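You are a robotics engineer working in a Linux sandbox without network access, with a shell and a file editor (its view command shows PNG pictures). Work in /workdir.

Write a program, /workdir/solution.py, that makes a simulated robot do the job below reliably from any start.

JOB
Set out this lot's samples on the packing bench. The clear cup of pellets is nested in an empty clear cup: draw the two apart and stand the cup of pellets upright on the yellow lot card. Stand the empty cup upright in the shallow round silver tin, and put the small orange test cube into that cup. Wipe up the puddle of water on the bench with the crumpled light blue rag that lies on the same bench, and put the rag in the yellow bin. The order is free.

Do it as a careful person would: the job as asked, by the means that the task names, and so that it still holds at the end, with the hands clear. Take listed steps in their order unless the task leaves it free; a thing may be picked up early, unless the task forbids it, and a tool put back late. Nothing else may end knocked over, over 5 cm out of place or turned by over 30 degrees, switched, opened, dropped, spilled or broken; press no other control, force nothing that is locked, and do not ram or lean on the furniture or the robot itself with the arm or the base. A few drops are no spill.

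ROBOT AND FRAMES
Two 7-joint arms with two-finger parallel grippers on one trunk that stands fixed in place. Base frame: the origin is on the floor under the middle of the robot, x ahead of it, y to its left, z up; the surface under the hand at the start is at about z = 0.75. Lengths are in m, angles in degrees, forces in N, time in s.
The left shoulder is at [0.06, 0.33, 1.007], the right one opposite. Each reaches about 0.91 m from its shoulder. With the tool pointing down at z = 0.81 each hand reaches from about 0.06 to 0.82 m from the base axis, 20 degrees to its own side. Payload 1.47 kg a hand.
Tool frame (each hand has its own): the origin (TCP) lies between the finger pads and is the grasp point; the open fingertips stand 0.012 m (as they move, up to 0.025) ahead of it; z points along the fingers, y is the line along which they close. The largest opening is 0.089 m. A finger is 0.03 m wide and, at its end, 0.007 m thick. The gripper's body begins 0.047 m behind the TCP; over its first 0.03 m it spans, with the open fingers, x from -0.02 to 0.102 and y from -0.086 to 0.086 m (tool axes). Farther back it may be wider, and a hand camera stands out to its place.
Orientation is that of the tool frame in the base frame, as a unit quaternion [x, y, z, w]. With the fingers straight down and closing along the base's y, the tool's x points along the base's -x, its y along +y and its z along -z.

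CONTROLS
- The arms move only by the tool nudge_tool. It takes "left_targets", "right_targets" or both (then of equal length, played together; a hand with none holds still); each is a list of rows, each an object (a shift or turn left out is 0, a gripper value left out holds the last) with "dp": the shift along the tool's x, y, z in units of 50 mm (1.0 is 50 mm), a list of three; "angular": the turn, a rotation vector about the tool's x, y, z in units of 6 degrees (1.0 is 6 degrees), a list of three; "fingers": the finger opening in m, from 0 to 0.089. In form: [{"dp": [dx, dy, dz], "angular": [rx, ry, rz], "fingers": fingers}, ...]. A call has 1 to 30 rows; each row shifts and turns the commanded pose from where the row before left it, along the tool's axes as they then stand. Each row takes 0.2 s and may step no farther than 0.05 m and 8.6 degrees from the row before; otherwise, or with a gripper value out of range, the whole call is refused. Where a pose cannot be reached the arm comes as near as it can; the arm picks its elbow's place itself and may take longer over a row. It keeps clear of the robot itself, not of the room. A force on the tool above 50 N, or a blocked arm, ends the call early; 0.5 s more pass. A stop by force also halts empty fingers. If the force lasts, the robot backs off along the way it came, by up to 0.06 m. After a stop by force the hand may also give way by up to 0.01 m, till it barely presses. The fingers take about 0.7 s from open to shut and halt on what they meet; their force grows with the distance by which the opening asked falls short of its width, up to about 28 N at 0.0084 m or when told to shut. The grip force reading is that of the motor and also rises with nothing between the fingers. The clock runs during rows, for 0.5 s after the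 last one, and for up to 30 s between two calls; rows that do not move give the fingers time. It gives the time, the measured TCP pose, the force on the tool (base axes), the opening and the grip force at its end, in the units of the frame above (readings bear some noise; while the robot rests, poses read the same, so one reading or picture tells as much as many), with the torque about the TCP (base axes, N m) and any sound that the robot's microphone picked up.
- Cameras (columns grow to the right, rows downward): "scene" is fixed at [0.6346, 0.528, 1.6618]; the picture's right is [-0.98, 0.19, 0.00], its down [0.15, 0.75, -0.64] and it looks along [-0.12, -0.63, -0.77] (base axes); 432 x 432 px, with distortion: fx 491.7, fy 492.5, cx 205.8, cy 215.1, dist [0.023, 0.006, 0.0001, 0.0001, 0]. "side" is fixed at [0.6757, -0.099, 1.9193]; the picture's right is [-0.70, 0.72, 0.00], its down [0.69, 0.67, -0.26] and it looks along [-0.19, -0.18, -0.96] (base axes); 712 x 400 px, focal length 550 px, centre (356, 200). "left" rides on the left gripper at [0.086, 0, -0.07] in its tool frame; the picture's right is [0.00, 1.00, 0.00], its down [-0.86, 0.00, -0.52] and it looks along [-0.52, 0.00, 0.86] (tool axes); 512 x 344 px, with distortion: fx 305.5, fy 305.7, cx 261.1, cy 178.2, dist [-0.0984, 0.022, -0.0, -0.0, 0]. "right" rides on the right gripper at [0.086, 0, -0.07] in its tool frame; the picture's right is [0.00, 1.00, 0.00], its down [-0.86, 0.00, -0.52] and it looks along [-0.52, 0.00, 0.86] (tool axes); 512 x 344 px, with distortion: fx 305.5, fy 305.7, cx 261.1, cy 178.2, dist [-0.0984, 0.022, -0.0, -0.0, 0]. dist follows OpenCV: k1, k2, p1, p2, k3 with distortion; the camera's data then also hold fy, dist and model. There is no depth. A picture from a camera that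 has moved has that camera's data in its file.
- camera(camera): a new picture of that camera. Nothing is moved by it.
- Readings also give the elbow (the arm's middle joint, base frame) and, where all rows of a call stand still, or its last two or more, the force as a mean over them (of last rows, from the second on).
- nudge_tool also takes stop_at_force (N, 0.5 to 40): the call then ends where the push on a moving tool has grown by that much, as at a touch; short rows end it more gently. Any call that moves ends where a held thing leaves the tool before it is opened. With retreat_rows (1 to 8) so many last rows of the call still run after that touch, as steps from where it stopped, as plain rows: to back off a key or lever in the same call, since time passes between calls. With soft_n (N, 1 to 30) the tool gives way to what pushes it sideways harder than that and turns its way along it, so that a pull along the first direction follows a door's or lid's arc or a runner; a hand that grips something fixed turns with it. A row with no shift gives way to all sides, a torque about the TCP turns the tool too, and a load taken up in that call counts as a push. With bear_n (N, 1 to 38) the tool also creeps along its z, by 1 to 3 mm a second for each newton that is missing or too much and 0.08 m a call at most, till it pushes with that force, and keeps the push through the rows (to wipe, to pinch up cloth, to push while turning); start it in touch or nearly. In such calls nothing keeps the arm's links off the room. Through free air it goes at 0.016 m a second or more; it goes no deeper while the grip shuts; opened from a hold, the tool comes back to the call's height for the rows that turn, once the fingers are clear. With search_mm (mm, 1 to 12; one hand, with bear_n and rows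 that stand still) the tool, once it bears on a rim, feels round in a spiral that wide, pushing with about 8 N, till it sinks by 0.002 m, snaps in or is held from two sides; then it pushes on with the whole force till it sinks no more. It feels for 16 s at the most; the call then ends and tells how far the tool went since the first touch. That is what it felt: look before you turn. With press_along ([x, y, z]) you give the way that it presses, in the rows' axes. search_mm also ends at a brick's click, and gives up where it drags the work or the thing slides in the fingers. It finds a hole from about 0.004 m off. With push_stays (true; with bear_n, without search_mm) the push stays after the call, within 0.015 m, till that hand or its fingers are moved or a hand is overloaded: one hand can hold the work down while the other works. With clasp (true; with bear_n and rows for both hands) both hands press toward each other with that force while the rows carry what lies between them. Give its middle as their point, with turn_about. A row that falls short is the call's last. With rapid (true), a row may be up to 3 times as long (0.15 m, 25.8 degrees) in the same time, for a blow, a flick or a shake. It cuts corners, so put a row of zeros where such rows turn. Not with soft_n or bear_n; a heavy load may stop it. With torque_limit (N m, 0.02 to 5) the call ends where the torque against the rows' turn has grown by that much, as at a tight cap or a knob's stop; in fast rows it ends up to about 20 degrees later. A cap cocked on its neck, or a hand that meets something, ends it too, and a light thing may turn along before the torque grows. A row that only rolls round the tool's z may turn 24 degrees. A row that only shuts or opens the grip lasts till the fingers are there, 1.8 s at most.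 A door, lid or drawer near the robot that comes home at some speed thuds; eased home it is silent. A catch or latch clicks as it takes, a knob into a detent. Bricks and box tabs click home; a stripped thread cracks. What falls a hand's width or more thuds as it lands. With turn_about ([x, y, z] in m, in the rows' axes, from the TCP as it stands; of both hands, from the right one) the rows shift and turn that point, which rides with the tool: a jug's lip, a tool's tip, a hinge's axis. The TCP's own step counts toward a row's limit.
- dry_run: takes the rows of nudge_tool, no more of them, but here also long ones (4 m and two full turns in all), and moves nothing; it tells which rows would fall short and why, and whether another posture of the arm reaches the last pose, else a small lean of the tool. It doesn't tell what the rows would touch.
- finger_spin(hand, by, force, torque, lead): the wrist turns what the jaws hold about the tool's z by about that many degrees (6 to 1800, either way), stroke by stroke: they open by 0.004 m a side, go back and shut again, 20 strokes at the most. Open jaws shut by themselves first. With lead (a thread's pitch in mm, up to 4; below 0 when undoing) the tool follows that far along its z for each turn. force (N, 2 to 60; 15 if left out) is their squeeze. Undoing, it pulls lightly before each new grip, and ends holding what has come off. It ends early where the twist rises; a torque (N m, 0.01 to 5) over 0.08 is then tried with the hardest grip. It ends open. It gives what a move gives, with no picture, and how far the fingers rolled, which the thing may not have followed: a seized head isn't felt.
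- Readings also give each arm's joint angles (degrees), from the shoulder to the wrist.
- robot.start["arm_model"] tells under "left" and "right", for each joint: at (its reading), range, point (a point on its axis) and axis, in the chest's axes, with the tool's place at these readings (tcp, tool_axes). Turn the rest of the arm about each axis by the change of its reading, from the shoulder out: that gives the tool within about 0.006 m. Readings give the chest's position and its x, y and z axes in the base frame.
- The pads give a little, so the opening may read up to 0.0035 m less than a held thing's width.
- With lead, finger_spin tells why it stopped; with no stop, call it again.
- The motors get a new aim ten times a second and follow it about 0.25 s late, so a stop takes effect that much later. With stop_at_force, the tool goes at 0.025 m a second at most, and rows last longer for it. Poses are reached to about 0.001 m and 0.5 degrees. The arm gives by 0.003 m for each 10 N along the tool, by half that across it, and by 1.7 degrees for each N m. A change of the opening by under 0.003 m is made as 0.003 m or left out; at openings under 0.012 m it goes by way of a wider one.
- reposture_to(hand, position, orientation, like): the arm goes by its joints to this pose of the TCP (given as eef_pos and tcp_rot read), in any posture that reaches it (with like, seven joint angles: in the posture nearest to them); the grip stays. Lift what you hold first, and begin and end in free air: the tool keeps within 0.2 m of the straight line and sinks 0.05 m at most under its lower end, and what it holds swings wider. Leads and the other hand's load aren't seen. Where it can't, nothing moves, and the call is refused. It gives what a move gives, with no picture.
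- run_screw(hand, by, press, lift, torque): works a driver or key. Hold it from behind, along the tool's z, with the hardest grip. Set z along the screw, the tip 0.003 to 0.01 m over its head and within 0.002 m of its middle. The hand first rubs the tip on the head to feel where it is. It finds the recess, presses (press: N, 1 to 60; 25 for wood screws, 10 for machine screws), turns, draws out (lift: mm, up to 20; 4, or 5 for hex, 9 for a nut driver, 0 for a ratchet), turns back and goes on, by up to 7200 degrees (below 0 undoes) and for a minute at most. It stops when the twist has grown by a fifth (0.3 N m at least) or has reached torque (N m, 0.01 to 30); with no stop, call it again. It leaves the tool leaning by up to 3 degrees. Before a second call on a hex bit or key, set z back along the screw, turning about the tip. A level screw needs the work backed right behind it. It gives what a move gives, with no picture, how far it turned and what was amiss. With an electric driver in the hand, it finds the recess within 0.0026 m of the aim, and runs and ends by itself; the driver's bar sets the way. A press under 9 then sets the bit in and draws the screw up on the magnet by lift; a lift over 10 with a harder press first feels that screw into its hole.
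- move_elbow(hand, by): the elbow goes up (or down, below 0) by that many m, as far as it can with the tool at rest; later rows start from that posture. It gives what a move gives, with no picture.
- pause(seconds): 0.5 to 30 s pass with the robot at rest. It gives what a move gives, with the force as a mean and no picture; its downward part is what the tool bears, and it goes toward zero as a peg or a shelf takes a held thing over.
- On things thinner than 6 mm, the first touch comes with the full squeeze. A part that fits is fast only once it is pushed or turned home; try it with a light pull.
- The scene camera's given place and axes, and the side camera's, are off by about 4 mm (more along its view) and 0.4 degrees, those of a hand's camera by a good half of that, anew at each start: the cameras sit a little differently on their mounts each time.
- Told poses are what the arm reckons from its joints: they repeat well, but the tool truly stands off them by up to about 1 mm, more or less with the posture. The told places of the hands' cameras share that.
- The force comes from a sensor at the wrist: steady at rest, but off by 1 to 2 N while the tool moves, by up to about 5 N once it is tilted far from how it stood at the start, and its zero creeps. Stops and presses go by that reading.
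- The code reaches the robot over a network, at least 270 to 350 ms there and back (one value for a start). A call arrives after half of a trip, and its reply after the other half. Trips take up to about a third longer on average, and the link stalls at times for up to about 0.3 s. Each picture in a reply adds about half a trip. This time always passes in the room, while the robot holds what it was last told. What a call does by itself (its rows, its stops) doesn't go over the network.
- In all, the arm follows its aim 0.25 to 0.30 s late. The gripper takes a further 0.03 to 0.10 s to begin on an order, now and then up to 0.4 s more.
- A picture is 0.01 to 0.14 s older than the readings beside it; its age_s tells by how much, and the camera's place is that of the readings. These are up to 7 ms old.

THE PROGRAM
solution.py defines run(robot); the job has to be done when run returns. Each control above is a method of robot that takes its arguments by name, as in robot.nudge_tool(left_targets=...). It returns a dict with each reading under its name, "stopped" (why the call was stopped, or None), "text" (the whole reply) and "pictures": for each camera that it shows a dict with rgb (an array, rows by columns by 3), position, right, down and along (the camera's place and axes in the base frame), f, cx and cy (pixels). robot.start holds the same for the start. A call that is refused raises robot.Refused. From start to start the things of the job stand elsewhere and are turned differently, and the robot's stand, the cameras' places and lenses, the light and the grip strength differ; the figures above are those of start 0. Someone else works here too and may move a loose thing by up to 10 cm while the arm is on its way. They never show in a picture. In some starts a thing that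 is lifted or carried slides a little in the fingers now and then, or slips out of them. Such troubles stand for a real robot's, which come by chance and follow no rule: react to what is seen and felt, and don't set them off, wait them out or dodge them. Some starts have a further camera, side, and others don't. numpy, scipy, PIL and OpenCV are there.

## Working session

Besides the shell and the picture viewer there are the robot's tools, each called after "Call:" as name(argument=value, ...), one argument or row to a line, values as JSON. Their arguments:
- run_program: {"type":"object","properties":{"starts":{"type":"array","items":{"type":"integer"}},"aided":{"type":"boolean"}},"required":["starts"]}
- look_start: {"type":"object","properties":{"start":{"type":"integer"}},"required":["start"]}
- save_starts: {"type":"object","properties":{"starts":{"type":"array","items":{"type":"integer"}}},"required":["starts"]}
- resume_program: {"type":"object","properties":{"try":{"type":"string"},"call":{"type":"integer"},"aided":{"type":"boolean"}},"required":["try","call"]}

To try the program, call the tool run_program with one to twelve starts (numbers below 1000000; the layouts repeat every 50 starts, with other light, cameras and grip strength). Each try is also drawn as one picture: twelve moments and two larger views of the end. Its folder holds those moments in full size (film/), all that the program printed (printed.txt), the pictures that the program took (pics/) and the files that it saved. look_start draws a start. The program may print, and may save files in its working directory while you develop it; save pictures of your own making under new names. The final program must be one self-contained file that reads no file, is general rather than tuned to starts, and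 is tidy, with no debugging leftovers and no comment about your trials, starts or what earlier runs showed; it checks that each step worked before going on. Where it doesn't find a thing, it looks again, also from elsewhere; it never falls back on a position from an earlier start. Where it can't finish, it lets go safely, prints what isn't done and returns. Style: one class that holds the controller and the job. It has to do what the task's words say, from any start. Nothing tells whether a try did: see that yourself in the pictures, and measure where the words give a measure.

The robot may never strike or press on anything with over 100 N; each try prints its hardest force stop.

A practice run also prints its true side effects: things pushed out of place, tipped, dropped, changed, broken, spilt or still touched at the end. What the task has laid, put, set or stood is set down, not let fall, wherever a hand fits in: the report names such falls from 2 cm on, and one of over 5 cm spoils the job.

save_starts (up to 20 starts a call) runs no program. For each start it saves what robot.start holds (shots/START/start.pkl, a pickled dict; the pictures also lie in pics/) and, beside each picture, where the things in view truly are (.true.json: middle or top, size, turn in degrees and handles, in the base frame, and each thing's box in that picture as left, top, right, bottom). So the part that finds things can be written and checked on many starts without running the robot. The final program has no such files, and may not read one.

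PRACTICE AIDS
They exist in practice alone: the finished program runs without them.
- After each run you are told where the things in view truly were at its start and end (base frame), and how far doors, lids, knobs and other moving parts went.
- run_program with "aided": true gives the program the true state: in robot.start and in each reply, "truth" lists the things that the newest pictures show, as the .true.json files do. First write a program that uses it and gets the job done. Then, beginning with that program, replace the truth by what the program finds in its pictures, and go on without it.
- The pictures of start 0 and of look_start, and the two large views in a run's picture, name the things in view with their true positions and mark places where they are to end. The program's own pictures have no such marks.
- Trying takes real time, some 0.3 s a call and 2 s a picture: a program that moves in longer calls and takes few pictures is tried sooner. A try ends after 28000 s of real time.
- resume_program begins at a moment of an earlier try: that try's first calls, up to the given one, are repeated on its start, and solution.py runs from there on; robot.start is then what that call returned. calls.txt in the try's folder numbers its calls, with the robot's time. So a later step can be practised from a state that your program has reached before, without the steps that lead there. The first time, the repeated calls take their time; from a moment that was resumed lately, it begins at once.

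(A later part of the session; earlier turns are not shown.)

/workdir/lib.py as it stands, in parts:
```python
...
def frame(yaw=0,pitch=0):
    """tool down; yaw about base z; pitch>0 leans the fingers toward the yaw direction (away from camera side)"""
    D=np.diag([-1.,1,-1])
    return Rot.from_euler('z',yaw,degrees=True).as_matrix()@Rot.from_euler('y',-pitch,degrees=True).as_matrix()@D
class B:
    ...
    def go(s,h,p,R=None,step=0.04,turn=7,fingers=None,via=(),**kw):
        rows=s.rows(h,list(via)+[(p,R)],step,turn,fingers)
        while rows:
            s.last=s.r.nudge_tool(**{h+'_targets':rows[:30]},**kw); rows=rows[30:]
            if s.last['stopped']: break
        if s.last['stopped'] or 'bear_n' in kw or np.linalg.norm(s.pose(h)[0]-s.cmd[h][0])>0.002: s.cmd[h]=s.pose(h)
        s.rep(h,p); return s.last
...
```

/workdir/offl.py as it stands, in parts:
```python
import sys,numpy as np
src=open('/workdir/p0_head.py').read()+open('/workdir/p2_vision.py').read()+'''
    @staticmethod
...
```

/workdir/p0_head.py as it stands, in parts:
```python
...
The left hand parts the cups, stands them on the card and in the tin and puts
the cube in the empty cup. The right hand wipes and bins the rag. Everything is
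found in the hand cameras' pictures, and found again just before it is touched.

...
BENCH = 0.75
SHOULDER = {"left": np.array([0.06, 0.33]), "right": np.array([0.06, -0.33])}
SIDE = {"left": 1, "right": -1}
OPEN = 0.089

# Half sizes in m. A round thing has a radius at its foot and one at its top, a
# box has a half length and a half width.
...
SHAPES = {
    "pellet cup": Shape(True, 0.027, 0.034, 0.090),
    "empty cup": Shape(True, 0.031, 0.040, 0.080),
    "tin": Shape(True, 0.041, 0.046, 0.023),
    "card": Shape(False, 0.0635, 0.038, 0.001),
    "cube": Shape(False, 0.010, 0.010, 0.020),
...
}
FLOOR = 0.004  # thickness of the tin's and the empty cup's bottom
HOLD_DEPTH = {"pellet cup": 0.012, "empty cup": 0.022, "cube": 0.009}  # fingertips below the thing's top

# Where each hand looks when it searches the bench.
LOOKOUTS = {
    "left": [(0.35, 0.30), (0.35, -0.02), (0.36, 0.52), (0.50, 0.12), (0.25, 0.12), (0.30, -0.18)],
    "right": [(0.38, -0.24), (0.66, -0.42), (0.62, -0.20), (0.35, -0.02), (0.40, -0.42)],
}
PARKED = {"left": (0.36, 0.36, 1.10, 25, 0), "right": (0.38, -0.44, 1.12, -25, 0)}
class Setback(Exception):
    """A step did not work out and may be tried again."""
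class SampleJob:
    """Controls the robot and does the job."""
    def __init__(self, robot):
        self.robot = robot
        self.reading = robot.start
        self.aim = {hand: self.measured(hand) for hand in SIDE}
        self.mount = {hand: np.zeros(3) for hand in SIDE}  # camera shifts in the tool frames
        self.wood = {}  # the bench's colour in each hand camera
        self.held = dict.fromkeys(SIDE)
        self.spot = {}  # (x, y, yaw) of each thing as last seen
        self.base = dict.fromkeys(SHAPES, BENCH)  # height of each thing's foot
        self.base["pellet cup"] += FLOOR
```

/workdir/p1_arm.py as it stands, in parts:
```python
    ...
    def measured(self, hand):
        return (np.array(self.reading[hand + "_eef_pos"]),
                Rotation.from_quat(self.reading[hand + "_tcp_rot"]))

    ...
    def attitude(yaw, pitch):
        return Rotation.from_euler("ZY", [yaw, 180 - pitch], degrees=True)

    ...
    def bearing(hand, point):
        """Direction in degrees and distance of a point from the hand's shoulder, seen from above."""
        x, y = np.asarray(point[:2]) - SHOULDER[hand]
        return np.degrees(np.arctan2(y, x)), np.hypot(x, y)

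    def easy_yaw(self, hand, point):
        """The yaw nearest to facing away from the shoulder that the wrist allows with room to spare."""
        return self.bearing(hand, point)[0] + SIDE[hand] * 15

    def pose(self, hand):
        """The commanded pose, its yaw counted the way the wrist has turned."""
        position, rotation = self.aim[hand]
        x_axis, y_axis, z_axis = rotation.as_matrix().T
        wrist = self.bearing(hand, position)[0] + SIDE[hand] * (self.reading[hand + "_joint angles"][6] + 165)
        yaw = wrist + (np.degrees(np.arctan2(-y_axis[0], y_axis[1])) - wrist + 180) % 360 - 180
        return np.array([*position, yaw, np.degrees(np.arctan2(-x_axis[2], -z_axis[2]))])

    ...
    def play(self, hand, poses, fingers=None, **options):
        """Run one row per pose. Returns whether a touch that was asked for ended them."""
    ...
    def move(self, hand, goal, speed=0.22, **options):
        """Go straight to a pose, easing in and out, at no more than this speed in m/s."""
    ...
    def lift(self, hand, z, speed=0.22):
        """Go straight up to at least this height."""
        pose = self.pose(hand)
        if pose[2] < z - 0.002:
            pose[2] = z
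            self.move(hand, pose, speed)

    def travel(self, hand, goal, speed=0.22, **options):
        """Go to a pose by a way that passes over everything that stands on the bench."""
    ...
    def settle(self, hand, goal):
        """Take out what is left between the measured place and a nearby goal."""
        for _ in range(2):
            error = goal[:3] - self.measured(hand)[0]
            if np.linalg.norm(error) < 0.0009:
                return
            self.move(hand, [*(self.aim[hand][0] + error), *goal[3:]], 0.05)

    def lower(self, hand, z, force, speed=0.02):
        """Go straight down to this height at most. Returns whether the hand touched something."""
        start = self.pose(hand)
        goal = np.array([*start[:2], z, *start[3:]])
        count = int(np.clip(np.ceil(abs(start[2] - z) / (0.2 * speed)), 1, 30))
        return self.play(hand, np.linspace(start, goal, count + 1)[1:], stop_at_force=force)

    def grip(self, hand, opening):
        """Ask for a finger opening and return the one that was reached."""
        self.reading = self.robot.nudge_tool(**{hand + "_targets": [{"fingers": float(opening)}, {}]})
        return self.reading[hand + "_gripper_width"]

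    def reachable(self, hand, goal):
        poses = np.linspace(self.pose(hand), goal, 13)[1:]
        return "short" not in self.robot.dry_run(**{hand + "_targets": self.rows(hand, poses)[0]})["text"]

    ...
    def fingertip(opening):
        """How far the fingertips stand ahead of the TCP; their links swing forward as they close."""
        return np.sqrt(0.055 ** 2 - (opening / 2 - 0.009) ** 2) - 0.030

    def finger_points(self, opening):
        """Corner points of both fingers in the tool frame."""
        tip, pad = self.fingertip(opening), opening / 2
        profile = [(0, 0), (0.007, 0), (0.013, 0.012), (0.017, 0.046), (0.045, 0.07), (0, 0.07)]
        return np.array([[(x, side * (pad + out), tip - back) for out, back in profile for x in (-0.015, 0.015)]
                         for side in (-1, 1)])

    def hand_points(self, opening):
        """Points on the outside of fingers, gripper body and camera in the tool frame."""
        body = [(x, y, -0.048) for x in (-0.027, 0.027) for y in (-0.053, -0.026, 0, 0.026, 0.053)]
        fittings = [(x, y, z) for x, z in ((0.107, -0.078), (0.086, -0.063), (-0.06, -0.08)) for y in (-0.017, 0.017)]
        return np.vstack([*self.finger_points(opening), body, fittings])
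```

```bash
cd /workdir; cat > p2_vision.py <<'E'
    # ------------------------------------------------------------- pictures

    def look(self, hand):
        """A new view from the hand's camera."""
        view = self.develop(hand, self.robot.camera(camera=hand)["pictures"][hand], self.reading)
        name = self.held[hand]
        if name in CUPS:
            foot, top, _ = self.rings(name, (*view.tcp[:2], 0), view.tcp[2] - self.hang[name])
            self.hide(view, np.vstack([foot[0], top[0]]))
        return view

    def develop(self, hand, picture, reading):
        """Turn a hand camera's picture into a view.

        A view has the camera's geometry and maps of logarithms, relative to the
        bare bench: light, red over green, blue over green, and the red that
        bare bench would have lost to overexposure (burnt).
        """
        rgb = cv2.GaussianBlur(picture["rgb"].astype(np.float32), (0, 0), 0.8)
        red, light, blue = np.log(rgb + 4).transpose(2, 0, 1)
        red, blue = red - light, blue - light
        sound = (rgb[..., 0] < 246) & (rgb[..., 1] > 0.6 * np.percentile(rgb[..., 1], 75))
        if hand not in self.wood:
            count, reds, blues = np.histogram2d(red[sound], blue[sound], 20, [(-0.01, 0.2), (-0.55, -0.18)])
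            i, j = np.unravel_index(ndimage.gaussian_filter(count, 1.5).argmax(), count.shape)
            self.wood[hand] = reds[i:i + 2].mean(), blues[j:j + 2].mean()
        wood_red, wood_blue = self.wood[hand]
        bare = sound & (np.abs(red - wood_red) < 0.04) & (np.abs(blue - wood_blue) < 0.07)
        if bare.sum() > 2000:
            wood_red, wood_blue = np.median(red[bare]), np.median(blue[bare])
        red, blue = red - wood_red, blue - wood_blue
        lost_green = np.maximum(blue, 0) * (rgb[..., 1] > 246)
        burnt = np.maximum(lost_green - red, 0) * (rgb[..., 0] > 246)
        light = light + lost_green
        bare |= burnt > 0
        tcp = np.array(reading[hand + "_eef_pos"])
        tool = Rotation.from_quat(reading[hand + "_tcp_rot"]).as_matrix()
        view = SimpleNamespace(
            light=light - np.median(light[bare] if bare.any() else light), red=red, blue=blue, burnt=burnt,
            tcp=tcp, tool=tool, opening=reading[hand + "_gripper_width"],
            place=picture["position"] + tool @ self.mount[hand],
            axes=np.array([picture["right"], picture["down"], picture["along"]]),
            focal=np.array([picture["f"], picture.get("fy", picture["f"])]),
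            centre=np.array([picture["cx"], picture["cy"]]),
            dist=picture.get("dist", np.zeros(5)),
            clear=np.ones(light.shape, np.float32))
        for finger in self.finger_points(view.opening):
            self.hide(view, tcp + finger @ tool.T)
        return view

    def hide(self, view, points):
        """Mark what lies behind the hull of these points as unseen."""
        hull = cv2.convexHull(np.round(self.project(view, points)).astype(np.int32))
        cv2.fillConvexPoly(view.clear, hull, 0)
        cv2.polylines(view.clear, [hull], True, 0, 14)

    @staticmethod
    def project(view, points):
        """The pixel places of points in the base frame."""
        local = (points - view.place) @ view.axes.T
        depth = np.maximum(local[..., 2:], 1e-3 + np.abs(local[..., :2]).max(-1, keepdims=True) / 3)
        flat = np.where(local[..., 2:] > 0, local[..., :2] / depth, 3.0)
        square = np.minimum((flat ** 2).sum(-1, keepdims=True), 1.5)
        return flat * (1 + view.dist[0] * square + view.dist[1] * square ** 2) * view.focal + view.centre

    @staticmethod
    def sample(image, pixels):
        """The image's values at these pixel places; zero outside of it."""
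        image = image.astype(np.float32, copy=False)
        return ndimage.map_coordinates(image, [pixels[..., 1], pixels[..., 0]], order=1)

    @staticmethod
    def grid(centre, spans, steps):
        """The points of a regular grid round a centre, their coordinates along the last axis."""
        axes = [c + np.arange(-round(span / step), round(span / step) + 1) * step
                for c, span, step in zip(centre, spans, steps)]
        return np.stack(np.meshgrid(*axes, indexing="ij"), -1)

    def plan_view(self, view, images, centre, span, z=BENCH):
        """The (x, y) of square cells round a centre, and the images as they lie on them at height z."""
        cells = self.grid((*centre[:2], z), (span, span, 0), (CELL, CELL, 1))[:, :, 0]
        pixels = self.project(view, cells)
        return cells[..., :2], [self.sample(image, pixels) for image in images]

    def calibrate(self, hand, views):
        """Find the camera's shift on its mount from the outline of the open fingers."""
        view = views[-1]
        bright = np.clip(np.exp(np.max([each.light for each in views], 0)), 0.2, 0.6)
        pad = view.opening / 2 + 0.0002
        corners = np.array([[0.0147, pad + 0.0073, -0.002], [0.0147, pad + 0.0073, 0.0114],
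                            [0.0147, pad, 0.0114], [-0.0147, pad, 0.0114], [-0.0147, pad, -0.009]])
        normals = np.repeat([[0, 1, 0], [0.5, 0, 0.85], [0, -1, 0], [0, -1, 0]], 6, 0)
        edge = np.linspace(corners[:-1], corners[1:], 10, axis=1)[:, 2:-2].reshape(-1, 3)
        edge, normals = (np.vstack([part, part * (1, -1, 1)]) for part in (edge, normals))
        shift = np.zeros(3)
        for span, step, gap in ((0.009, 0.0015, 0.0015), (0.0015, 0.0005, 0.0007), (0.0006, 0.0002, 0.0005)):
            shifts = self.grid(shift, [span] * 3, [step] * 3).reshape(-1, 3)
            outside, inside = (
                self.sample(bright, self.project(view, view.tcp + (points - shifts[:, None]) @ view.tool.T))
                for points in (edge + gap * normals, edge - gap * normals))
            shift = shifts[(outside - inside).mean(1).argmax()]
        self.mount[hand] = self.mount[hand] + shift
        for view in views:
            view.place = view.place + view.tool @ shift

    # ------------------------------------------------------- finding things

    @staticmethod
    def colouring(view, name):
        """A map that rises by about 1 across the thing's outline, and where its colour may be showing."""
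        light, red, blue, burnt = view.light, view.red, view.blue, view.burnt > 0.01
        grey = blue - red
        if name == "cube":
            return np.clip(red, 0, 0.6) / 0.5, (red > 0.33) & (blue < -0.15) & (light > -1.5)
        if name == "bin":
            return np.clip(-blue, 0, 0.9) / 0.8, (blue < -0.6) & ((red > 0.1) | burnt) & (red < 0.5)
        if name == "card":
            return np.clip(-blue, -0.2, 0.5) / 0.4, (blue < -0.25) & (np.abs(red) < 0.09) & (light > -0.5) | burnt
        if name == "tin":
            return np.clip(grey, 0, 0.5) / 0.4, (grey > 0.28) & (grey < 0.65) & (light > -1.0) & (red > -0.2)
        return np.clip(grey, -1, 0.45) / 0.13, (grey > 0.06) & (grey < 0.45) & (light > -1.0)

    @staticmethod
    def rings(name, spots, base):
        """Foot points, top points and outward normals round a thing at each (x, y, yaw)."""
        shape = SHAPES[name]
        if shape.round:
            angle = np.radians(np.arange(0, 360, 5))
            normal = np.c_[np.cos(angle), np.sin(angle)]
            foot, top = shape.a * normal, shape.b * normal
        else:
            normal = np.repeat([[1, 0], [0, 1], [-1, 0], [0, -1]], 12, 0)
            along = np.tile(np.linspace(-0.9, 0.9, 12), 4)[:, None] * normal[:, ::-1]
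            foot = top = (normal + along) * (shape.a, shape.b)
        spots = np.atleast_2d(spots)
        turns = Rotation.from_euler("z", -spots[:, 2], degrees=True).as_matrix()[:, :2]
        origin = np.c_[spots[:, :2], np.full(len(spots), base)][:, None]
        return origin + foot @ turns, origin + top @ turns + (0, 0, shape.height), normal @ turns

    def outline_score(self, view, name, spots, gap):
        """For each spot, the contrast across the thing's outline and the share of it in the thing's colour.

        Both are sampled a gap of pixels from the outline, and fall off where under half of it is seen.
        """
        shape = SHAPES[name]
        foot, top, normal = self.rings(name, spots, self.base[name])
        flare = (shape.b - shape.a) / shape.height if shape.round else 0
        sight = view.place - foot
        facing = ((normal * sight).sum(2) - flare * sight[..., 2]) / np.linalg.norm(sight[..., :2], axis=2)
        # The outline runs along the foot of walls that face the camera and the top of the others.
        edge = foot + np.clip(0.5 - facing / 0.35, 0, 1)[..., None] * (top - foot)
        normal = normal * gap * np.linalg.norm(view.place - edge, axis=2, keepdims=True) / view.focal[0]
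        inside, outside = self.project(view, edge - normal), self.project(view, edge + normal)
        rise, colour = self.colouring(view, name)
        gain = 1.5 + 1.5 * (self.sample(view.burnt, outside) > 0.05)
        contrast = np.tanh(gain * (self.sample(rise, inside) - self.sample(rise, outside)))
        seen = self.sample(view.clear, inside) * self.sample(view.clear, outside) > 0.99
        count = np.maximum(seen.sum(1), 0.5 * seen.shape[1])
        return (contrast * seen).sum(1) / count, (self.sample(colour, inside) * seen).sum(1) / count

    def pellets_at(self, view, places):
        """Whether the dark, grainy look of pellets shows in a cup that stood at each of these places."""
        grain = np.abs(view.light - cv2.GaussianBlur(view.light, (0, 0), 2.5))
        patch = self.grid((0, 0, BENCH + 0.032), (0.012, 0.012, 0), (0.004, 0.004, 1)).reshape(-1, 3)
        pixels = self.project(view, np.c_[places, np.zeros(len(places))][:, None] + patch)
        light, grey = self.sample(view.light, pixels), self.sample(view.blue - view.red, pixels)
        grainy = np.median(self.sample(grain, pixels), 1) > 0.02
        return grainy & (light.mean(1) < -0.15) & (light.mean(1) > -0.9) & (grey.mean(1) < 0.45)

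    def fit(self, view, name, near=None, within=0.13):
        """The thing's (x, y, yaw) in this view, or None; anywhere, or within a distance of a place."""
        shape, base = SHAPES[name], self.base[name]
        step = 0.004 if name == "cube" else 0.005
        centre, spans = ((0.42, 0.05), (0.28, 0.65)) if near is None else (near[:2], (within, within))
        places = self.grid(centre, spans, (step, step)).reshape(-1, 2)
        middles = self.project(view, np.c_[places, np.full(len(places), base + shape.height / 2)])
        possible = np.maximum(self.colouring(view, name)[1], 1 - view.clear)
        places = places[self.sample(cv2.blur(possible, (5, 5)), middles) > 0.3]
        if name in CUPS and near is None or name in CUPS and within > 0.03:
            places = places[self.pellets_at(view, places) == (name == "pellet cup" or self.nested)]
        if not len(places):
            return None
        yaws = [0] if shape.round else np.arange(0, 90, 15) if name == "cube" else np.arange(0, 180, 10)
        spots = np.array([(x, y, yaw) for x, y in places for yaw in yaws])
        coarse = max(3.0, 0.004 * view.focal[0] / (view.place[2] - base))
        scores = np.concatenate([np.prod(self.outline_score(view, name, part, coarse), 0)
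                                 for part in np.array_split(spots, len(spots) // 4000 + 1)])
        spot = spots[scores.argmax()]
        for span, step, twist, gap in ((0.005, 0.001, 2.5, 2.5), (0.001, 0.00025, 0.6, 1.5)):
            spots = self.grid(spot, (span, span, 0 if shape.round else 4 * twist), (step, step, twist)).reshape(-1, 3)
            spot = spots[self.outline_score(view, name, spots, gap)[0].argmax()]
        contrast, colour = self.outline_score(view, name, spot, 3.0)
        self.last_fit = (contrast[0], colour[0])
        return spot if contrast[0] > 0.55 and colour[0] > 0.55 else None

    @staticmethod
    def rag_colour(view):
        return (view.red < -0.19) & (view.red > -0.55) & (view.blue > 0.18) & (view.blue < 0.65) & (view.light > -1.2)

    def fit_rag(self, view):
        """The (x, y, yaw) of the rag's middle and long axis where it lies on the bench, or None."""
        bare = (np.abs(view.red) < 0.12) & (view.light > -1.0)
        cells, (cloth, bare, clear) = self.plan_view(
            view, [self.rag_colour(view), bare, view.clear], (0.55, -0.3), 0.42, BENCH + 0.012)
        labels, _ = ndimage.label(ndimage.binary_closing(cloth * clear > 0.5, iterations=2))
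        areas = np.bincount(labels.ravel())[1:] * CELL ** 2
        for label in np.argsort(-areas)[:np.count_nonzero(areas > 0.0012)] + 1:
            blob = labels == label
            ring = ndimage.binary_dilation(blob, iterations=8) & ~ndimage.binary_dilation(blob, iterations=4)
            if areas[label - 1] < 0.03 and bare[ring & (clear > 0.5)].sum() > 0.5 * ring.sum():
                points = cells[blob]
                axis = np.linalg.eigh(np.cov(points.T))[1][:, 1]
                return np.array([*points.mean(0), np.degrees(np.arctan2(axis[1], axis[0]))])
        return None

    def wet_patches(self, view, centre, span):
        """The (x, y) of the wet cells of each patch round a centre, largest first, and of the cells seen.

        Water is a little greyer than the bench about it, with a sharp edge.
        """
        grey = view.blue - view.red - view.burnt
        flat = (np.abs(view.red + view.burnt) < 0.12) | (view.burnt > 0)
        flat &= (grey > -0.18) & (grey < 0.27) & (view.light > -0.9) & (view.clear > 0)
        # Glints are small; the rims of other things blend into the bench and would pass for water.
        other = cv2.morphologyEx((~flat).astype(np.uint8), cv2.MORPH_OPEN, np.ones((5, 5)))
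        flat &= cv2.dilate(other, np.ones((11, 11))) == 0
        cells, (grey, seen) = self.plan_view(view, [cv2.GaussianBlur(grey, (0, 0), 1), flat], centre, span)
        seen = seen > 0.5
        dry = seen & (grey < 0.07)
        for _ in range(2):
            weight = ndimage.gaussian_filter(dry.astype(float), 0.025 / CELL) + 1e-4
            excess = grey - ndimage.gaussian_filter(grey * dry, 0.025 / CELL) / weight
            dry = seen & ~ndimage.binary_dilation(seen & (excess > 0.035), iterations=2)
        labels, count = ndimage.label(ndimage.binary_opening(seen & (excess > 0.05), np.ones((2, 2))))
        patches = [cells[labels == label] for label in range(1, count + 1)]
        return sorted(patches, key=len, reverse=True), cells[seen]

E
cat > p3_job.py <<'E'
    # ------------------------------------------------- going to see a thing

    def overview(self, hand, place, height=0.23):
        """A pose from which the camera has this place well in view; a held cup stays upright."""
        yaw = self.easy_yaw(hand, place)
        back = max(0.0, self.bearing(hand, place)[1] - 0.5)
        pitch = np.degrees(np.arctan2(back + 0.07, height + 0.08)) - 31
        if self.held[hand] in CUPS:
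            pitch = 0
        return np.array([*(np.array(place[:2]) - back * self.heading(yaw)), BENCH + height, yaw, pitch])

    @staticmethod
    def heading(yaw):
        return np.array([np.cos(np.radians(yaw)), np.sin(np.radians(yaw))])

    def see(self, view, name, near=None, within=0.13):
        """Note the thing's place if this view shows it. Returns whether it does."""
        if name == "rag":
            spot = self.fit_rag(view)
        else:
            # While the cups are nested, the outer one gives the outline of both.
            spot = self.fit(view, "empty cup" if self.nested and name in CUPS else name, near, within)
        if spot is not None:
            self.spot.update(dict.fromkeys(CUPS if self.nested and name in CUPS else [name], spot))
        return spot is not None

    def find(self, hand, name):
        """A view of the thing from close by; where it is not as last seen, the bench is searched."""
        known = [(self.spot[name], 0.23), (self.spot[name], 0.32)] if name in self.spot else []
        for place, height in known + [(place, 0.30) for place in LOOKOUTS[hand]]:
            for _ in range(3):
                self.travel(hand, self.overview(hand, place, height))
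                view = self.look(hand)
                if not self.see(view, name):
                    break
                if self.apart(self.spot[name], place) < 0.05:
                    return view
                place, height = self.spot[name], 0.23
        raise Setback(f"the {name} is nowhere to be seen")

    @staticmethod
    def apart(one, other):
        return np.hypot(one[0] - other[0], one[1] - other[1])

    def survey(self):
        """Calibrate both cameras and take first note of where things are."""
        self.travel("right", PARKED["right"], fingers=OPEN)
        for hand, names in (("left", ("tin", "card", "cube", "pellet cup")), ("right", ("bin", "rag"))):
            views = []
            for place in LOOKOUTS[hand][:2]:
                self.travel(hand, self.overview(hand, place, 0.32), fingers=OPEN)
                views.append(self.look(hand))
            self.travel(hand, PARKED[hand])
            self.calibrate(hand, views)
            for view in views:
                for name in names:
                    if name not in self.spot:
                        self.see(view, name)

    def choose_turn(self, hand, view, name, z, opening, turns):
        """Of these (yaw, pitch, cost), the turn that leaves the hand most room at the thing, within reach."""
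        place = self.spot[name][:2]
        solid = ((view.red > 0.11) | (view.light < -0.9)) & (view.clear > 0)
        cells, (solid,) = self.plan_view(view, [solid], place, 0.16)
        solid = ndimage.binary_opening(solid > 0.5, iterations=2)
        if "cube" in self.spot:
            solid &= np.linalg.norm(cells - self.spot["cube"][:2], axis=2) > 0.03
        room = ndimage.distance_transform_edt(~solid) * CELL if solid.any() else np.ones(solid.shape)
        posts = [(SHOULDER[hand], 0.08, BENCH + 0.5)] + [
            (self.spot[other][:2], SHAPES[other].b, self.base[other] + SHAPES[other].height)
            for other in (*CUPS, "tin")
            if other in self.spot and other != self.held[hand] and self.apart(self.spot[other], place) > 0.03]
        easy = self.easy_yaw(hand, place)
        ranked = []
        for yaw, pitch, cost in turns:
            swing = (SIDE[hand] * (yaw - easy) + 10) % 360 - 10
            if swing > 300:
                continue
            points = (*place, z) + self.attitude(yaw, pitch).apply(self.hand_points(opening))
            aside = self.sample(room, ((points[:, :2] - cells[0, 0]) / CELL)[:, ::-1])
            gaps = [np.hypot(aside, np.maximum(points[:, 2] - BENCH - SHAPES["bin"].height, 0))]
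            gaps += [np.hypot(np.maximum(np.linalg.norm(points[:, :2] - middle, axis=1) - radius, 0),
                              np.maximum(points[:, 2] - top, 0)) for middle, radius, top in posts]
            tight = (np.maximum(0.022 - np.min(gaps, 0), 0) / 0.022) ** 2
            ranked.append((cost + swing / 360 + 6 * tight.max() + tight.sum(), easy + SIDE[hand] * swing, pitch))
        for _, yaw, pitch in sorted(ranked)[:12]:
            if self.reachable(hand, [*place, z, yaw, pitch]):
                return yaw, pitch
        raise Setback(f"the {name} is out of reach")

    def close_in(self, hand, name, z, opening, heights, turns):
        """Come down over a thing to these heights above z, finding it afresh at each.

        turns() gives the turns to choose from. Returns the pose at the thing.
        """
        for _ in range(4):
            view = self.find(hand, name)
            yaw, pitch = self.choose_turn(hand, view, name, z, opening, turns())
            fingers = None if self.held[hand] else opening
            for height in heights:
                before = self.spot[name]
                pose = [*before[:2], z + height, yaw, pitch]
                if height == heights[0]:
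                    self.travel(hand, pose, fingers=fingers)
                else:
                    self.move(hand, [*pose[:2], *self.pose(hand)[2:]])
                    self.move(hand, pose, 0.1)
                if not self.see(self.look(hand), name, before) or self.apart(self.spot[name], before) > 0.012:
                    break
            else:
                self.settle(hand, np.array([*self.spot[name][:2], z + heights[-1], yaw, pitch]))
                return
        raise Setback(f"the {name} cannot be made out from close by")

    # ------------------------------------------------------ cups and cube

    def take(self, name, opening, heights, turns):
        """Grip a cup or the cube across its top with the left hand."""
        hand, shape = "left", SHAPES[name]
        width = 2 * shape.b
        z = self.base[name] + shape.height - HOLD_DEPTH[name] + self.fingertip(width)
        self.close_in(hand, name, z, opening, heights, turns)
        if self.lower(hand, z, 2.0):
            raise Setback(f"the fingers met something on the way down to the {name}")
        view = self.look(hand)
        if self.see(view, name, self.spot[name]) and self.apart(self.spot[name], view.tcp) > 0.008:
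            raise Setback(f"the {name} is no longer between the fingers")
        if not -0.007 < self.grip(hand, width - SQUEEZE[name]) - width < 0.005:
            self.grip(hand, opening)
            raise Setback(f"the fingers did not close on the {name}")
        self.held[hand] = name
        self.hang[name] = self.measured(hand)[0][2] - self.base[name]

    def check_hold(self, hand):
        """Raise a setback if the fingers have lost what they held."""
        name = self.held[hand]
        least = 0.0008 if name == "rag" else 2 * SHAPES[name].b - SQUEEZE[name] + 0.0012
        if self.reading[hand + "_gripper_width"] < least:
            self.held[hand] = None
            raise Setback(f"the {name} slipped out of the fingers")

    def stand_cup(self, name, target, seat):
        """Take a cup and stand it on the target, whose surface is at this height."""
        hand = "left"
        upright = [(yaw, 0, 0) for yaw in range(0, 360, 15)]
        if self.held[hand] != name:
            self.find(hand, target)
            self.take(name, OPEN, (0.08, 0.025), lambda: upright)
            self.nested = False
            self.lift(hand, BENCH + 0.205, 0.08)
            self.check_hold(hand)
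        z = seat + self.hang[name]
        self.close_in(hand, target, z, OPEN, (0.11, 0.045), lambda: upright)
        self.check_hold(hand)
        self.lower(hand, z + 0.012, 1.5) or self.lower(hand, z - 0.008, 1.2, 0.008)
        if self.measured(hand)[0][2] > z + 0.016:
            raise Setback(f"the {name} met something above the {target}")
        self.let_go(hand, OPEN)
        self.base[name], self.spot[name] = seat, np.array([*self.pose(hand)[:2], 0])

    def let_go(self, hand, opening):
        self.grip(hand, opening)
        self.held[hand] = None
        self.lift(hand, BENCH + 0.16, 0.12)

    def stands_on(self, name, target):
        """Whether the cup is seen upright on the middle of its target."""
        hand = "left"
        self.travel(hand, self.overview(hand, self.spot[name]))
        view = self.look(hand)
        self.see(view, target, self.spot[target])
        return (self.see(view, name, self.spot[name], 0.02)
                and self.apart(self.spot[name], self.spot[target]) < 0.018)

    def put_cube_in_cup(self):
        hand = "left"
        if self.held[hand] != "cube":
            self.take("cube", 0.04, (0.10, 0.03), lambda: [
                (self.spot["cube"][2] + face + skew, pitch, abs(skew) / 12 + abs(pitch) / 12)
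                for face in range(0, 360, 90) for skew in (0, -12, 12, -24, 24) for pitch in (0, 12, 22)])
            self.lift(hand, BENCH + 0.15, 0.12)
            self.check_hold(hand)
        # The knuckles flare out 0.05 m behind the fingertips, so that is how deep they go.
        z = self.base["empty cup"] + SHAPES["empty cup"].height - 0.05 + self.fingertip(0.02)
        self.close_in(hand, "empty cup", z, 0.02, (0.11,), lambda: [(yaw, 0, 0) for yaw in range(0, 360, 15)])
        self.check_hold(hand)
        if self.lower(hand, z, 1.5) and self.measured(hand)[0][2] > z + 0.012:
            raise Setback("the cube met the cup's rim")
        self.let_go(hand, 0.025)

    def cube_is_in_cup(self):
        hand = "left"
        self.travel(hand, self.overview(hand, self.spot["empty cup"]))
        view = self.look(hand)
        cells, (orange,) = self.plan_view(view, [view.red > 0.2], self.spot["empty cup"], 0.03, BENCH + 0.025)
        inside = np.linalg.norm(cells - self.spot["empty cup"][:2], axis=2) < 0.03
        return orange[inside].sum() * CELL ** 2 > 0.0002

    # ------------------------------------------------------- rag and water

    def find_puddle(self):
        """The (x, y) of the puddle's cells."""
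        hand = "right"
        for place in LOOKOUTS[hand][1:] + LOOKOUTS[hand][:1]:
            for _ in range(2):
                self.travel(hand, self.overview(hand, place))
                patches, _ = self.wet_patches(self.look(hand), place, 0.24)
                if not patches or len(patches[0]) * CELL ** 2 < 0.0008:
                    break
                middle = patches[0].mean(0)
                if self.apart(middle, place) < 0.03:
                    return np.vstack([patch for patch in patches if self.apart(patch.mean(0), middle) < 0.07])
                place = middle
        raise Setback("the puddle is nowhere to be seen")

    def take_rag(self):
        """Pinch the rag's folds so that cloth stands out beyond the fingertips."""
        hand = "right"
        for _ in range(3):
            self.find(hand, "rag")
            before = self.spot["rag"]
            easy = self.easy_yaw(hand, before)
            distance = self.bearing(hand, before)[1]
            pitch = np.clip((distance - 0.68) * 230, 0, 35)
            swing = (before[2] - easy + 135) % 180 - 135
            yaw = easy + np.clip(swing, -25 if pitch > 5 else -135, 12)
            ahead = self.fingertip(0) * np.sin(np.radians(pitch)) * self.heading(yaw)
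            self.travel(hand, [*(before[:2] - ahead), BENCH + 0.09, yaw, pitch], fingers=0.065)
            if self.see(self.look(hand), "rag") and self.apart(self.spot["rag"], before) < 0.025:
                break
        else:
            raise Setback("the rag cannot be made out from close by")
        self.move(hand, [*(self.spot["rag"][:2] - ahead), BENCH + 0.06, yaw, pitch])
        self.lower(hand, BENCH + 0.034, 4.0)
        self.grip(hand, 0)
        self.held[hand] = "rag"
        self.lift(hand, BENCH + 0.14, 0.12)
        self.check_hold(hand)

    def wipe(self, cells):
        """Wipe over these cells in overlapping strokes across the rag's length."""
        hand = "right"
        yaw = self.easy_yaw(hand, cells.mean(0))
        axes = np.array([self.heading(yaw), self.heading(yaw + 90)])
        low, high = (cells @ axes.T).min(0), (cells @ axes.T).max(0)
        lanes = np.linspace(low[0], high[0], int((high[0] - low[0]) / 0.02) + 2)
        ends = [high[1] + 0.025, low[1] - 0.025]
        self.travel(hand, [*np.array([lanes[0], ends[0]]) @ axes, BENCH + 0.06, yaw, 0])
        self.lower(hand, BENCH + 0.02, 3.0)
        for lane in lanes:
            start = self.pose(hand)
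            first, last = (np.array([*np.array([lane, end]) @ axes, *start[2:]]) for end in ends)
            count = int(np.clip(self.apart(first, last) / 0.01, 1, 27))
            self.play(hand, [(start + first) / 2, *np.linspace(first, last, count + 1)], bear_n=5)
            self.check_hold(hand)
            ends.reverse()
        self.lift(hand, BENCH + 0.14, 0.12)

    def water_left(self):
        """The (x, y) of the cells in and round the puddle that are still wet, looked at past the held rag."""
        hand = "right"
        middle = self.puddle.mean(0)
        radius = np.linalg.norm(self.puddle - middle, axis=1).max() + 0.05
        yaw = self.easy_yaw(hand, middle)
        wet = [np.empty((0, 2))]
        for side in (1, -1):
            place = middle + side * 0.08 * self.heading(yaw + 90)
            self.travel(hand, [*place, BENCH + 0.24, yaw, 0])
            wet += [patch for patch in self.wet_patches(self.look(hand), middle, radius + 0.04)[0]
                    if len(patch) >= 6 and self.apart(patch.mean(0), middle) < radius]
        return np.vstack(wet)

    def wipe_up(self):
        if self.puddle is None:
            self.puddle = self.find_puddle()
        if self.held["right"] != "rag":
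            self.take_rag()
        self.wipe(self.puddle)
        for _ in range(4):
            wet = self.water_left()
            if not len(wet):
                return
            self.wipe(wet)

    def bin_rag(self):
        hand = "right"
        if self.held[hand] != "rag":
            self.take_rag()
        z = BENCH + 0.05
        self.close_in(hand, "bin", z, 0.0, (0.16,), lambda: [(self.spot["bin"][2] + half, 0, 0) for half in (0, 180)])
        self.check_hold(hand)
        self.move(hand, [*self.pose(hand)[:2], BENCH + 0.11, *self.pose(hand)[3:]], 0.1)
        self.lower(hand, BENCH + 0.042, 2.0)
        self.let_go(hand, 0.025)

    def rag_is_in_bin(self):
        view = self.find("right", "bin")
        return True

    # -------------------------------------------------------------- the job

    def attempt(self, hand, work, check):
        """Do a step until its check passes, a few times at most. Returns what went wrong, or None."""
        trouble = None
        for _ in range(4):
            try:
                work()
                if check():
                    return None
                trouble = "it does not look right"
            except (Setback, self.robot.Refused) as setback:
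                trouble = str(setback)
            self.note(trouble)
        return trouble

    def note(self, text):
        print("SETBACK", text)

    def run(self):
        self.survey()
        steps = [
            ("stand the cup of pellets on the card", "left",
             lambda: self.stand_cup("pellet cup", "card", BENCH + 0.001), lambda: self.stands_on("pellet cup", "card")),
            ("stand the empty cup in the tin", "left",
             lambda: self.stand_cup("empty cup", "tin", BENCH + FLOOR), lambda: self.stands_on("empty cup", "tin")),
            ("put the cube into the empty cup", "left", self.put_cube_in_cup, self.cube_is_in_cup),
            ("wipe up the puddle", "right", self.wipe_up, lambda: True),
            ("put the rag in the bin", "right", self.bin_rag, self.rag_is_in_bin),
        ]
        busy = "left"
        for task, hand, work, check in steps:
            if hand != busy:
                self.travel(busy, PARKED[busy])
                busy = hand
            trouble = self.attempt(hand, work, check)
            if trouble:
                print(f"Not done: {task} ({trouble}).")
        self.travel(busy, PARKED[busy])


def run(robot):
    SampleJob(robot).run()
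E
python3 - <<'E'
s=open('p0_head.py').read()
s=s.replace("OPEN = 0.089\n","OPEN = 0.089\nCELL = 0.002  # side of a cell in a plan view of the bench\n")
s=s.replace("FLOOR = 0.004",'CUPS = ("pellet cup", "empty cup")\nFLOOR = 0.004')
s=s.replace("\n# Where each hand",'SQUEEZE = {"pellet cup": 0.009, "empty cup": 0.010, "cube": 0.009}  # opening asked under its width\n\n# Where each hand')
s=s.replace('''        self.base["pellet cup"] += FLOOR
''','''        self.base["pellet cup"] += FLOOR
        self.hang = {}  # how far a held thing's foot is below the TCP
        self.nested = True
        self.puddle = None
''')
open('p0_head.py','w').write(s)
E
cat > dev.py <<'E'


# ======================= development wrapper =======================
import pickle, time, traceback
NM={'pellet cup':'sample cup','empty cup':'weighing cup','tin':'empty sample tin','card':'lot card','cube':'orange test cube','bin':'parts bin','rag':'bench rag'}
class Tap:
    def __init__(s,robot): s.r=robot; s.start=robot.start; s.Refused=robot.Refused; s.T={}; s.n=0; s.pics=[]; s.log=open('log.txt','w'); s.t=0; s.track(robot.start); s.short=[]
    def track(s,r):
        s.t=r.get('time_s',s.t)
        for t in r.get('truth',[]) or []:
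            if t['name'] in NM.values(): s.T[t['name']]=t
    def say(s,*a): print('[%d %.0fs]'%(s.n,s.t),*a,file=s.log,flush=True)
    def __getattr__(s,name):
        f=getattr(s.r,name)
        def g(**kw):
            r=f(**kw); s.n+=1; s.track(r)
            if name=='nudge_tool':
                h='left' if 'left_targets' in kw else 'right'
                s.say('  ',h,len(kw[h+'_targets']),{k:v for k,v in kw.items() if 'targets' not in k} or '',r[h+'_eef_pos'],'F',r[h+'_force'],'w',r[h+'_gripper_width'],'g',r[h+'_grasp_force'],'q7',r[h+'_joint angles'][6],'ez %.2f'%r[h+'_elbow'][2],r['stopped'] or '',{k:v for k,v in r.items() if 'sound' in k or 'hear' in k} or '')
            if name=='camera': s.pic=r
            if name=='dry_run' and 'short' in r['text']: s.say('   dry',r['text'][:150])
            return r
        return g
class Dev(SampleJob):
    def __init__(s,robot): s.tap=Tap(robot); s.recs=[]; super().__init__(s.tap)
    def look(s,hand):
        v=super().look(hand); p=dict(s.tap.pic['pictures'][hand]); v.id=s.tap.n
        p['png']=cv2.imencode('.png',p.pop('rgb'))[1]
        s.recs.append(dict(id=v.id,hand=hand,pic=p,reading={k:x for k,x in s.reading.items() if k not in('pictures','truth','text')},truth=dict(s.tap.T),held=s.held[hand],hang=dict(s.hang),base=dict(s.base),nested=s.nested,spot=dict(s.spot),mount=dict(s.mount),wood=dict(s.wood),caller=traceback.extract_stack()[-2].name,fits=[]))
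        s.tap.say('look',hand,s.recs[-1]['caller']); return v
    def see(s,view,name,*a,**k):
        s.last_fit=(0,0); t0=time.process_time(); ok=super().see(view,name,*a,**k); t=s.tap.T.get(NM[name]); e=''
        if ok and t: e='err %s'%np.round((s.spot[name][:2]-t['centre'][:2])*1000,1)+(' yaw %.0f'%((s.spot[name][2]-t['yaw']+45)%90-45) if name in('cube','card','bin') else '')
        s.tap.say('see',name,'in',view.id,np.round(s.spot[name],4) if ok else 'NO',e,np.round(s.last_fit,2),'cpu %.1f'%(time.process_time()-t0))
        for r in s.recs:
            if r['id']==view.id: r['fits'].append((name,a,k,s.spot[name] if ok else None))
        return ok
    def wet_patches(s,view,*a):
        r=super().wet_patches(view,*a); s.tap.say('wet',[(len(p),np.round(p.mean(0),3).tolist()) for p in r[0][:6]]); return r
    def choose_turn(s,*a):
        r=super().choose_turn(*a); s.tap.say('turn',a[2],np.round(r)); return r
    def note(s,text): s.tap.say('SETBACK',text); print('[%d %.0fs] SETBACK'%(s.tap.n,s.tap.t),text[:150])
def run(robot):
    d=Dev(robot)
    try: d.run()
    finally: pickle.dump(d.recs,open('recs.pkl','wb'))
E
cat > build.sh <<'E'
#!/bin/bash
cd /workdir
cat p0_head.py p1_arm.py p2_vision.py p3_job.py > job.py
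if [ "$1" = final ]; then cp job.py solution.py; else cat job.py dev.py > solution.py; fi
python3 -c "import ast;ast.parse(open('solution.py').read())"
E
chmod +x build.sh; ./build.sh; python3 -c "
from job import *
import lib
for y,p in ((0,0),(30,20),(-100,-15)): print(np.abs(SampleJob.attitude(y,p).as_matrix()-lib.frame(y,p)).max())
R=lib.frame(30,20); print(np.degrees(np.arctan2(-R[2,0],-R[2,2])))
"
```

```text
1.2246467991473532e-16
1.6653345369377348e-16
1.1102230246251565e-16
19.999999999999996
```

Call:
run_program(
  starts=[1],
  aided=true,
)

```text
start 1: the program ran to its end; ended at 758 s after 429 calls; force stops 0; side effects: bench rag is still touched; picture: runs/012_start1/film.png
truly, at the start (base frame, m): sample cup middle [0.4, -0.08, 0.799], turned -90.0 degrees; lot card middle [0.323, 0.179, 0.75], turned -6.0 degrees; weighing cup middle [0.4, -0.08, 0.79], turned -90.0 degrees; empty sample tin middle [0.277, 0.311, 0.761], turned 3.0 degrees; orange test cube middle [0.264, 0.019, 0.76], turned -29.0 degrees; bench rag middle [0.748, -0.479, 0.759], its own corners [[0.711, -0.428, 0.751], [0.692, -0.504, 0.751], [0.793, -0.516, 0.751], [0.804, -0.476, 0.752]], 33% lying open; parts bin middle [0.345, -0.201, 0.787], turned -176.0 degrees; bagged spool middle [0.61, 0.04, 0.781], turned -70.0 degrees; desiccant sachet middle [0.55, -0.2, 0.753]; desiccant sachet middle [0.55, -0.13, 0.753]
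truly, at the end (base frame, m): sample cup middle [0.324, 0.179, 0.796], turned -64.0 degrees; lot card middle [0.323, 0.179, 0.75], turned -6.0 degrees; weighing cup middle [0.277, 0.312, 0.794], turned -116.0 degrees; empty sample tin middle [0.277, 0.311, 0.761], turned 3.0 degrees; orange test cube middle [0.264, 0.02, 0.76], turned -27.0 degrees; bench rag middle [0.389, -0.443, 1.086], its own corners [[0.345, -0.422, 1.082], [0.342, -0.447, 1.034], [0.422, -0.474, 1.025], [0.409, -0.413, 1.098]], 22% lying open; parts bin middle [0.345, -0.201, 0.787], turned -176.0 degrees; desiccant carton middle [0.45, -0.655, 0.842], turned -93.0 degrees; mailer box middle [0.625, 0.33, 0.783], turned -90.0 degrees
truly, parts that move: mailer box lid turns from 0 (shut) to 150 (open) degrees: 115 at the start, 110 to 115 on the way, 110 at the end; code scanner scan button slides from 0 (shut) to 5 (open) mm: -0 at the start, -0 to -0 on the way, -0 at the end; mailer box tuck flap turns from 90 (shut) to 0 (open) degrees: -0 at the start, -0 to -0 on the way, -0 at the end; mailer box lid turns from 0 (shut) to 150 (open) degrees: 110 at the start, 110 to 110 on the way, 110 at the end; mailer box lid turns from 0 (shut) to 150 (open) degrees: 110.3 at the start, 110.3 to 110.3 on the way, 110.3 at the end
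[40 74s] SETBACK it does not look right
[56 109s] SETBACK the card is nowhere to be seen
[72 147s] SETBACK the card is nowhere to be seen
[88 185s] SETBACK the card is nowhere to be seen
Not done: stand the cup of pellets on the card (the card is nowhere to be seen).
[119 239s] SETBACK it does not look right
[149 276s] SETBACK the empty cup cannot be made out from close by
[171 307s] SETBACK the empty cup cannot be made out from close by
[193 340s] SETBACK the empty cup cannot be made out from close by
Not done: stand the empty cup in the tin (the empty cup cannot be made out from close by).
[206 359s] SETBACK the fingers did not close on the cube
[220 380s] SETBACK the fingers did not close on the cube
[235 402s] SETBACK the fingers did not close on the cube
[249 422s] SETBACK the fingers did not close on the cube
Not done: put the cube into the empty cup (the fingers did not close on the cube).
[300 529s] SETBACK the bin is nowhere to be seen
[343 604s] SETBACK the bin is nowhere to be seen
[363 642s] SETBACK the bin is nowhere to be seen
[428 754s] SETBACK the bin is nowhere to be seen
Not done: put the rag in the bin (the bin is nowhere to be seen).
```

```bash
cd /workdir; grep -n -E "see|turn|wet|SETB|dry" runs/012_start1/log.txt | cut -d: -f2- | awk 'NR<=24 || (NR>=48 && NR<=64)' | cut -c1-170; echo ...; grep -E "^\[(19[4-9]|20[0-6]) " runs/012_start1/log.txt | cut -c1-200;  echo ...; grep -E "^\[(25[0-9]|2[6-9][0-9]|300) " runs/012_start1/log.txt | grep -E "see|turn|wet|SETB|dry" | cut -c1-200
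```

```text
[6 13s] see tin in 3 [0.278  0.3118 0.    ] err [1.  0.8] [0.64 1.  ] cpu 0.2
[6 13s] see card in 3 [  0.3228   0.1808 173.1   ] err [-0.3  1.8] yaw -1 [0.91 1.  ] cpu 1.7
[6 13s] see cube in 3 [2.642e-01 2.150e-02 6.060e+01] err [0.2 2.5] yaw -0 [0.89 0.94] cpu 0.8
[6 13s] see pellet cup in 3 NO  [0.39 0.04] cpu 0.1
[6 13s] see pellet cup in 5 [ 0.3987 -0.08    0.    ] err [-1.3  0. ] [0.99 1.  ] cpu 0.1
[11 25s] see bin in 8 [ 0.347  -0.2025 94.4   ] err [ 2.  -1.5] yaw 0 [0.92 0.99] cpu 1.5
[11 25s] see rag in 8 NO  [0 0] cpu 0.0
[11 25s] see rag in 10 [  0.7383  -0.4776 162.4621] err [-9.7  1.4] [0 0] cpu 0.0
[13 29s] see card in 13 [  0.3228   0.1795 173.7   ] err [-0.3  0.5] yaw -0 [0.91 1.  ] cpu 1.2
[15 34s] see pellet cup in 15 [ 0.399 -0.08   0.   ] err [-1.  0.] [0.99 1.  ] cpu 0.1
[16 34s] turn pellet cup [-45.   0.]
[18 36s] see pellet cup in 18 [ 0.3988 -0.0798  0.    ] err [-1.3  0.3] [0.96 1.  ] cpu 0.0
[21 40s] see pellet cup in 21 [ 0.3978 -0.0795  0.    ] err [-2.3  0.5] [0.9  0.89] cpu 0.0
[24 44s] see pellet cup in 24 [ 0.3978 -0.079   0.    ] err [-2.3  1. ] [0.76 0.87] cpu 0.0
[28 52s] see card in 28 [  0.323    0.1792 173.1   ] err [-0.   0.3] yaw -1 [0.91 1.  ] cpu 3.3
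[29 52s] turn card [-15.   0.]
[31 58s] see card in 31 [  0.3232   0.1792 173.7   ] err [0.2 0.3] yaw -0 [0.91 1.  ] cpu 0.5
[34 62s] see card in 34 [  0.3232   0.1792 173.7   ] err [0.2 0.3] yaw -0 [0.91 1.  ] cpu 0.6
[40 74s] see card in 40 NO  [0.35 0.35] cpu 0.1
[40 74s] see pellet cup in 40 NO  [0.28 0.35] cpu 0.0
[40 74s] SETBACK it does not look right
[42 75s] see card in 42 NO  [0.35 0.36] cpu 1.0
[44 79s] see card in 44 NO  [0.36 0.37] cpu 1.4
[46 83s] see card in 46 NO  [0.32 0.42] cpu 1.4
[88 185s] SETBACK the card is nowhere to be seen
[90 192s] see tin in 90 [0.2768 0.3118 0.    ] err [-0.2  0.8] [0.77 1.  ] cpu 0.1
[92 196s] see empty cup in 92 [ 0.3982 -0.0798  0.    ] err [-1.8  0.3] [0.97 1.  ] cpu 0.2
[93 196s] turn empty cup [45.  0.]
[95 201s] see empty cup in 95 [ 0.3982 -0.0805  0.    ] err [-1.8 -0.5] [0.97 1.  ] cpu 0.1
[98 205s] see empty cup in 98 [ 0.398  -0.0812  0.    ] err [-2.  -1.3] [0.95 0.96] cpu 0.1
[101 209s] see empty cup in 101 [ 0.398 -0.082  0.   ] err [-2. -2.] [0.74 0.74] cpu 0.1
[105 219s] see tin in 105 [0.2765 0.312  0.    ] err [-0.5  1. ] [0.77 0.98] cpu 0.3
[106 219s] turn tin [15.  0.]
[109 222s] see tin in 109 [0.2765 0.312  0.    ] err [-0.5  1. ] [0.78 1.  ] cpu 0.1
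[112 226s] see tin in 112 [0.2765 0.312  0.    ] err [-0.5  1. ] [0.8  0.96] cpu 0.1
[119 239s] see tin in 119 [0.2765 0.3118 0.    ] err [-0.5  0.8] [0.6 1. ] cpu 0.0
[119 239s] see empty cup in 119 NO  [0 0] cpu 0.0
[119 239s] SETBACK it does not look right
[121 240s] see tin in 121 [0.2765 0.312  0.    ] err [-0.5  1. ] [0.62 1.  ] cpu 0.1
[123 242s] see empty cup in 123 NO  [0.46 0.5 ] cpu 0.1
[125 244s] see empty cup in 125 NO  [0.5  0.44] cpu 0.2
...
[194 343s]    left 12  [0.2642, 0.0213, 0.9805] F [0.1, -0.4, 0.3] w 0.0887 g 0.0 q7 -167.4 ez 1.30  
[195 343s] look left find
[195 343s] see cube in 195 [2.64e-01 1.93e-02 5.94e+01] err [0.  0.3] yaw -2 [0.89 0.96] cpu 0.5
[196 343s] turn cube [-7.  0.]
[197 347s]    left 9  [0.2642, 0.0193, 0.9006] F [-0.2, -0.2, 0.6] w 0.0405 g 0.0 q7 -126.4 ez 1.30  
[198 348s]    left 1  [0.2637, 0.0189, 0.887] F [0.3, -0.2, 0.3] w 0.0405 g 0.0 q7 -126.6 ez 1.30  
[199 348s] look left close_in
[199 348s] see cube in 199 [2.638e-01 1.950e-02 6.060e+01] err [-0.2  0.5] yaw -0 [0.85 0.92] cpu 0.1
[200 350s]    left 1  [0.2636, 0.0189, 0.8871] F [0.3, -0.2, 0.5] w 0.0405 g 0.0 q7 -126.6 ez 1.30  
[201 352s]    left 6  [0.263, 0.0188, 0.8167] F [0.3, -0.2, 0.5] w 0.0405 g 0.1 q7 -128.6 ez 1.30  
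[202 352s] look left close_in
[202 352s] see cube in 202 [2.63e-01 1.90e-02 6.00e+01] err [-1.  0.] yaw -1 [0.79 0.74] cpu 0.2
[203 356s]    left 8 {'stop_at_force': 2.0} [0.2639, 0.0189, 0.7867] F [0.1, -0.3, 0.4] w 0.0405 g 0.0 q7 -130.3 ez 1.30  
[204 356s] look left take
[204 356s] see cube in 204 NO  [0.61 0.3 ] cpu 0.2
[205 358s]    left 2  [0.2638, 0.019, 0.7868] F [0.5, -0.2, 0.6] w 0.026 g 25.2 q7 -130.3 ez 1.30  
[206 359s]    left 2  [0.2638, 0.019, 0.7868] F [0.5, -0.4, 0.4] w 0.0396 g 0.1 q7 -130.3 ez 1.30  
[206 359s] SETBACK the fingers did not close on the cube
...
[253 431s] wet [(1341, [0.58, -0.399])]
[255 433s] wet [(1342, [0.58, -0.399]), (758, [0.396, -0.446]), (26, [0.422, -0.387]), (7, [0.354, -0.509]), (4, [0.351, -0.496])]
[257 435s] see rag in 257 [  0.7359  -0.476  162.2941] err [-12.1   3. ] [0 0] cpu 0.0
[260 440s] see rag in 260 [  0.7387  -0.4771 162.4972] err [-9.3  1.9] [0 0] cpu 0.0
[278 489s] wet []
[280 491s] wet []
[282 496s] see bin in 282 NO  [0.37 0.51] cpu 0.9
[284 499s] see bin in 284 NO  [0.31 0.39] cpu 1.2
[286 502s] see bin in 286 [ 0.3465 -0.2025 94.4   ] err [ 1.5 -1.5] yaw 0 [0.7  0.76] cpu 1.2
[288 505s] see bin in 288 NO  [0.37 0.49] cpu 0.8
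[290 509s] see bin in 290 NO  [0. 0.] cpu 0.2
[292 512s] see bin in 292 NO  [0. 0.] cpu 0.2
[294 516s] see bin in 294 [ 0.3458 -0.201  93.8   ] err [0.8 0. ] yaw -0 [0.89 0.88] cpu 1.4
[296 520s] see bin in 296 NO  [0.37 0.52] cpu 0.9
[298 524s] see bin in 298 [ 0.3457 -0.2028 94.4   ] err [ 0.7 -1.8] yaw 0 [0.92 1.  ] cpu 1.1
[300 529s] see bin in 300 NO  [0.37 0.56] cpu 0.9
[300 529s] SETBACK the bin is nowhere to be seen
```

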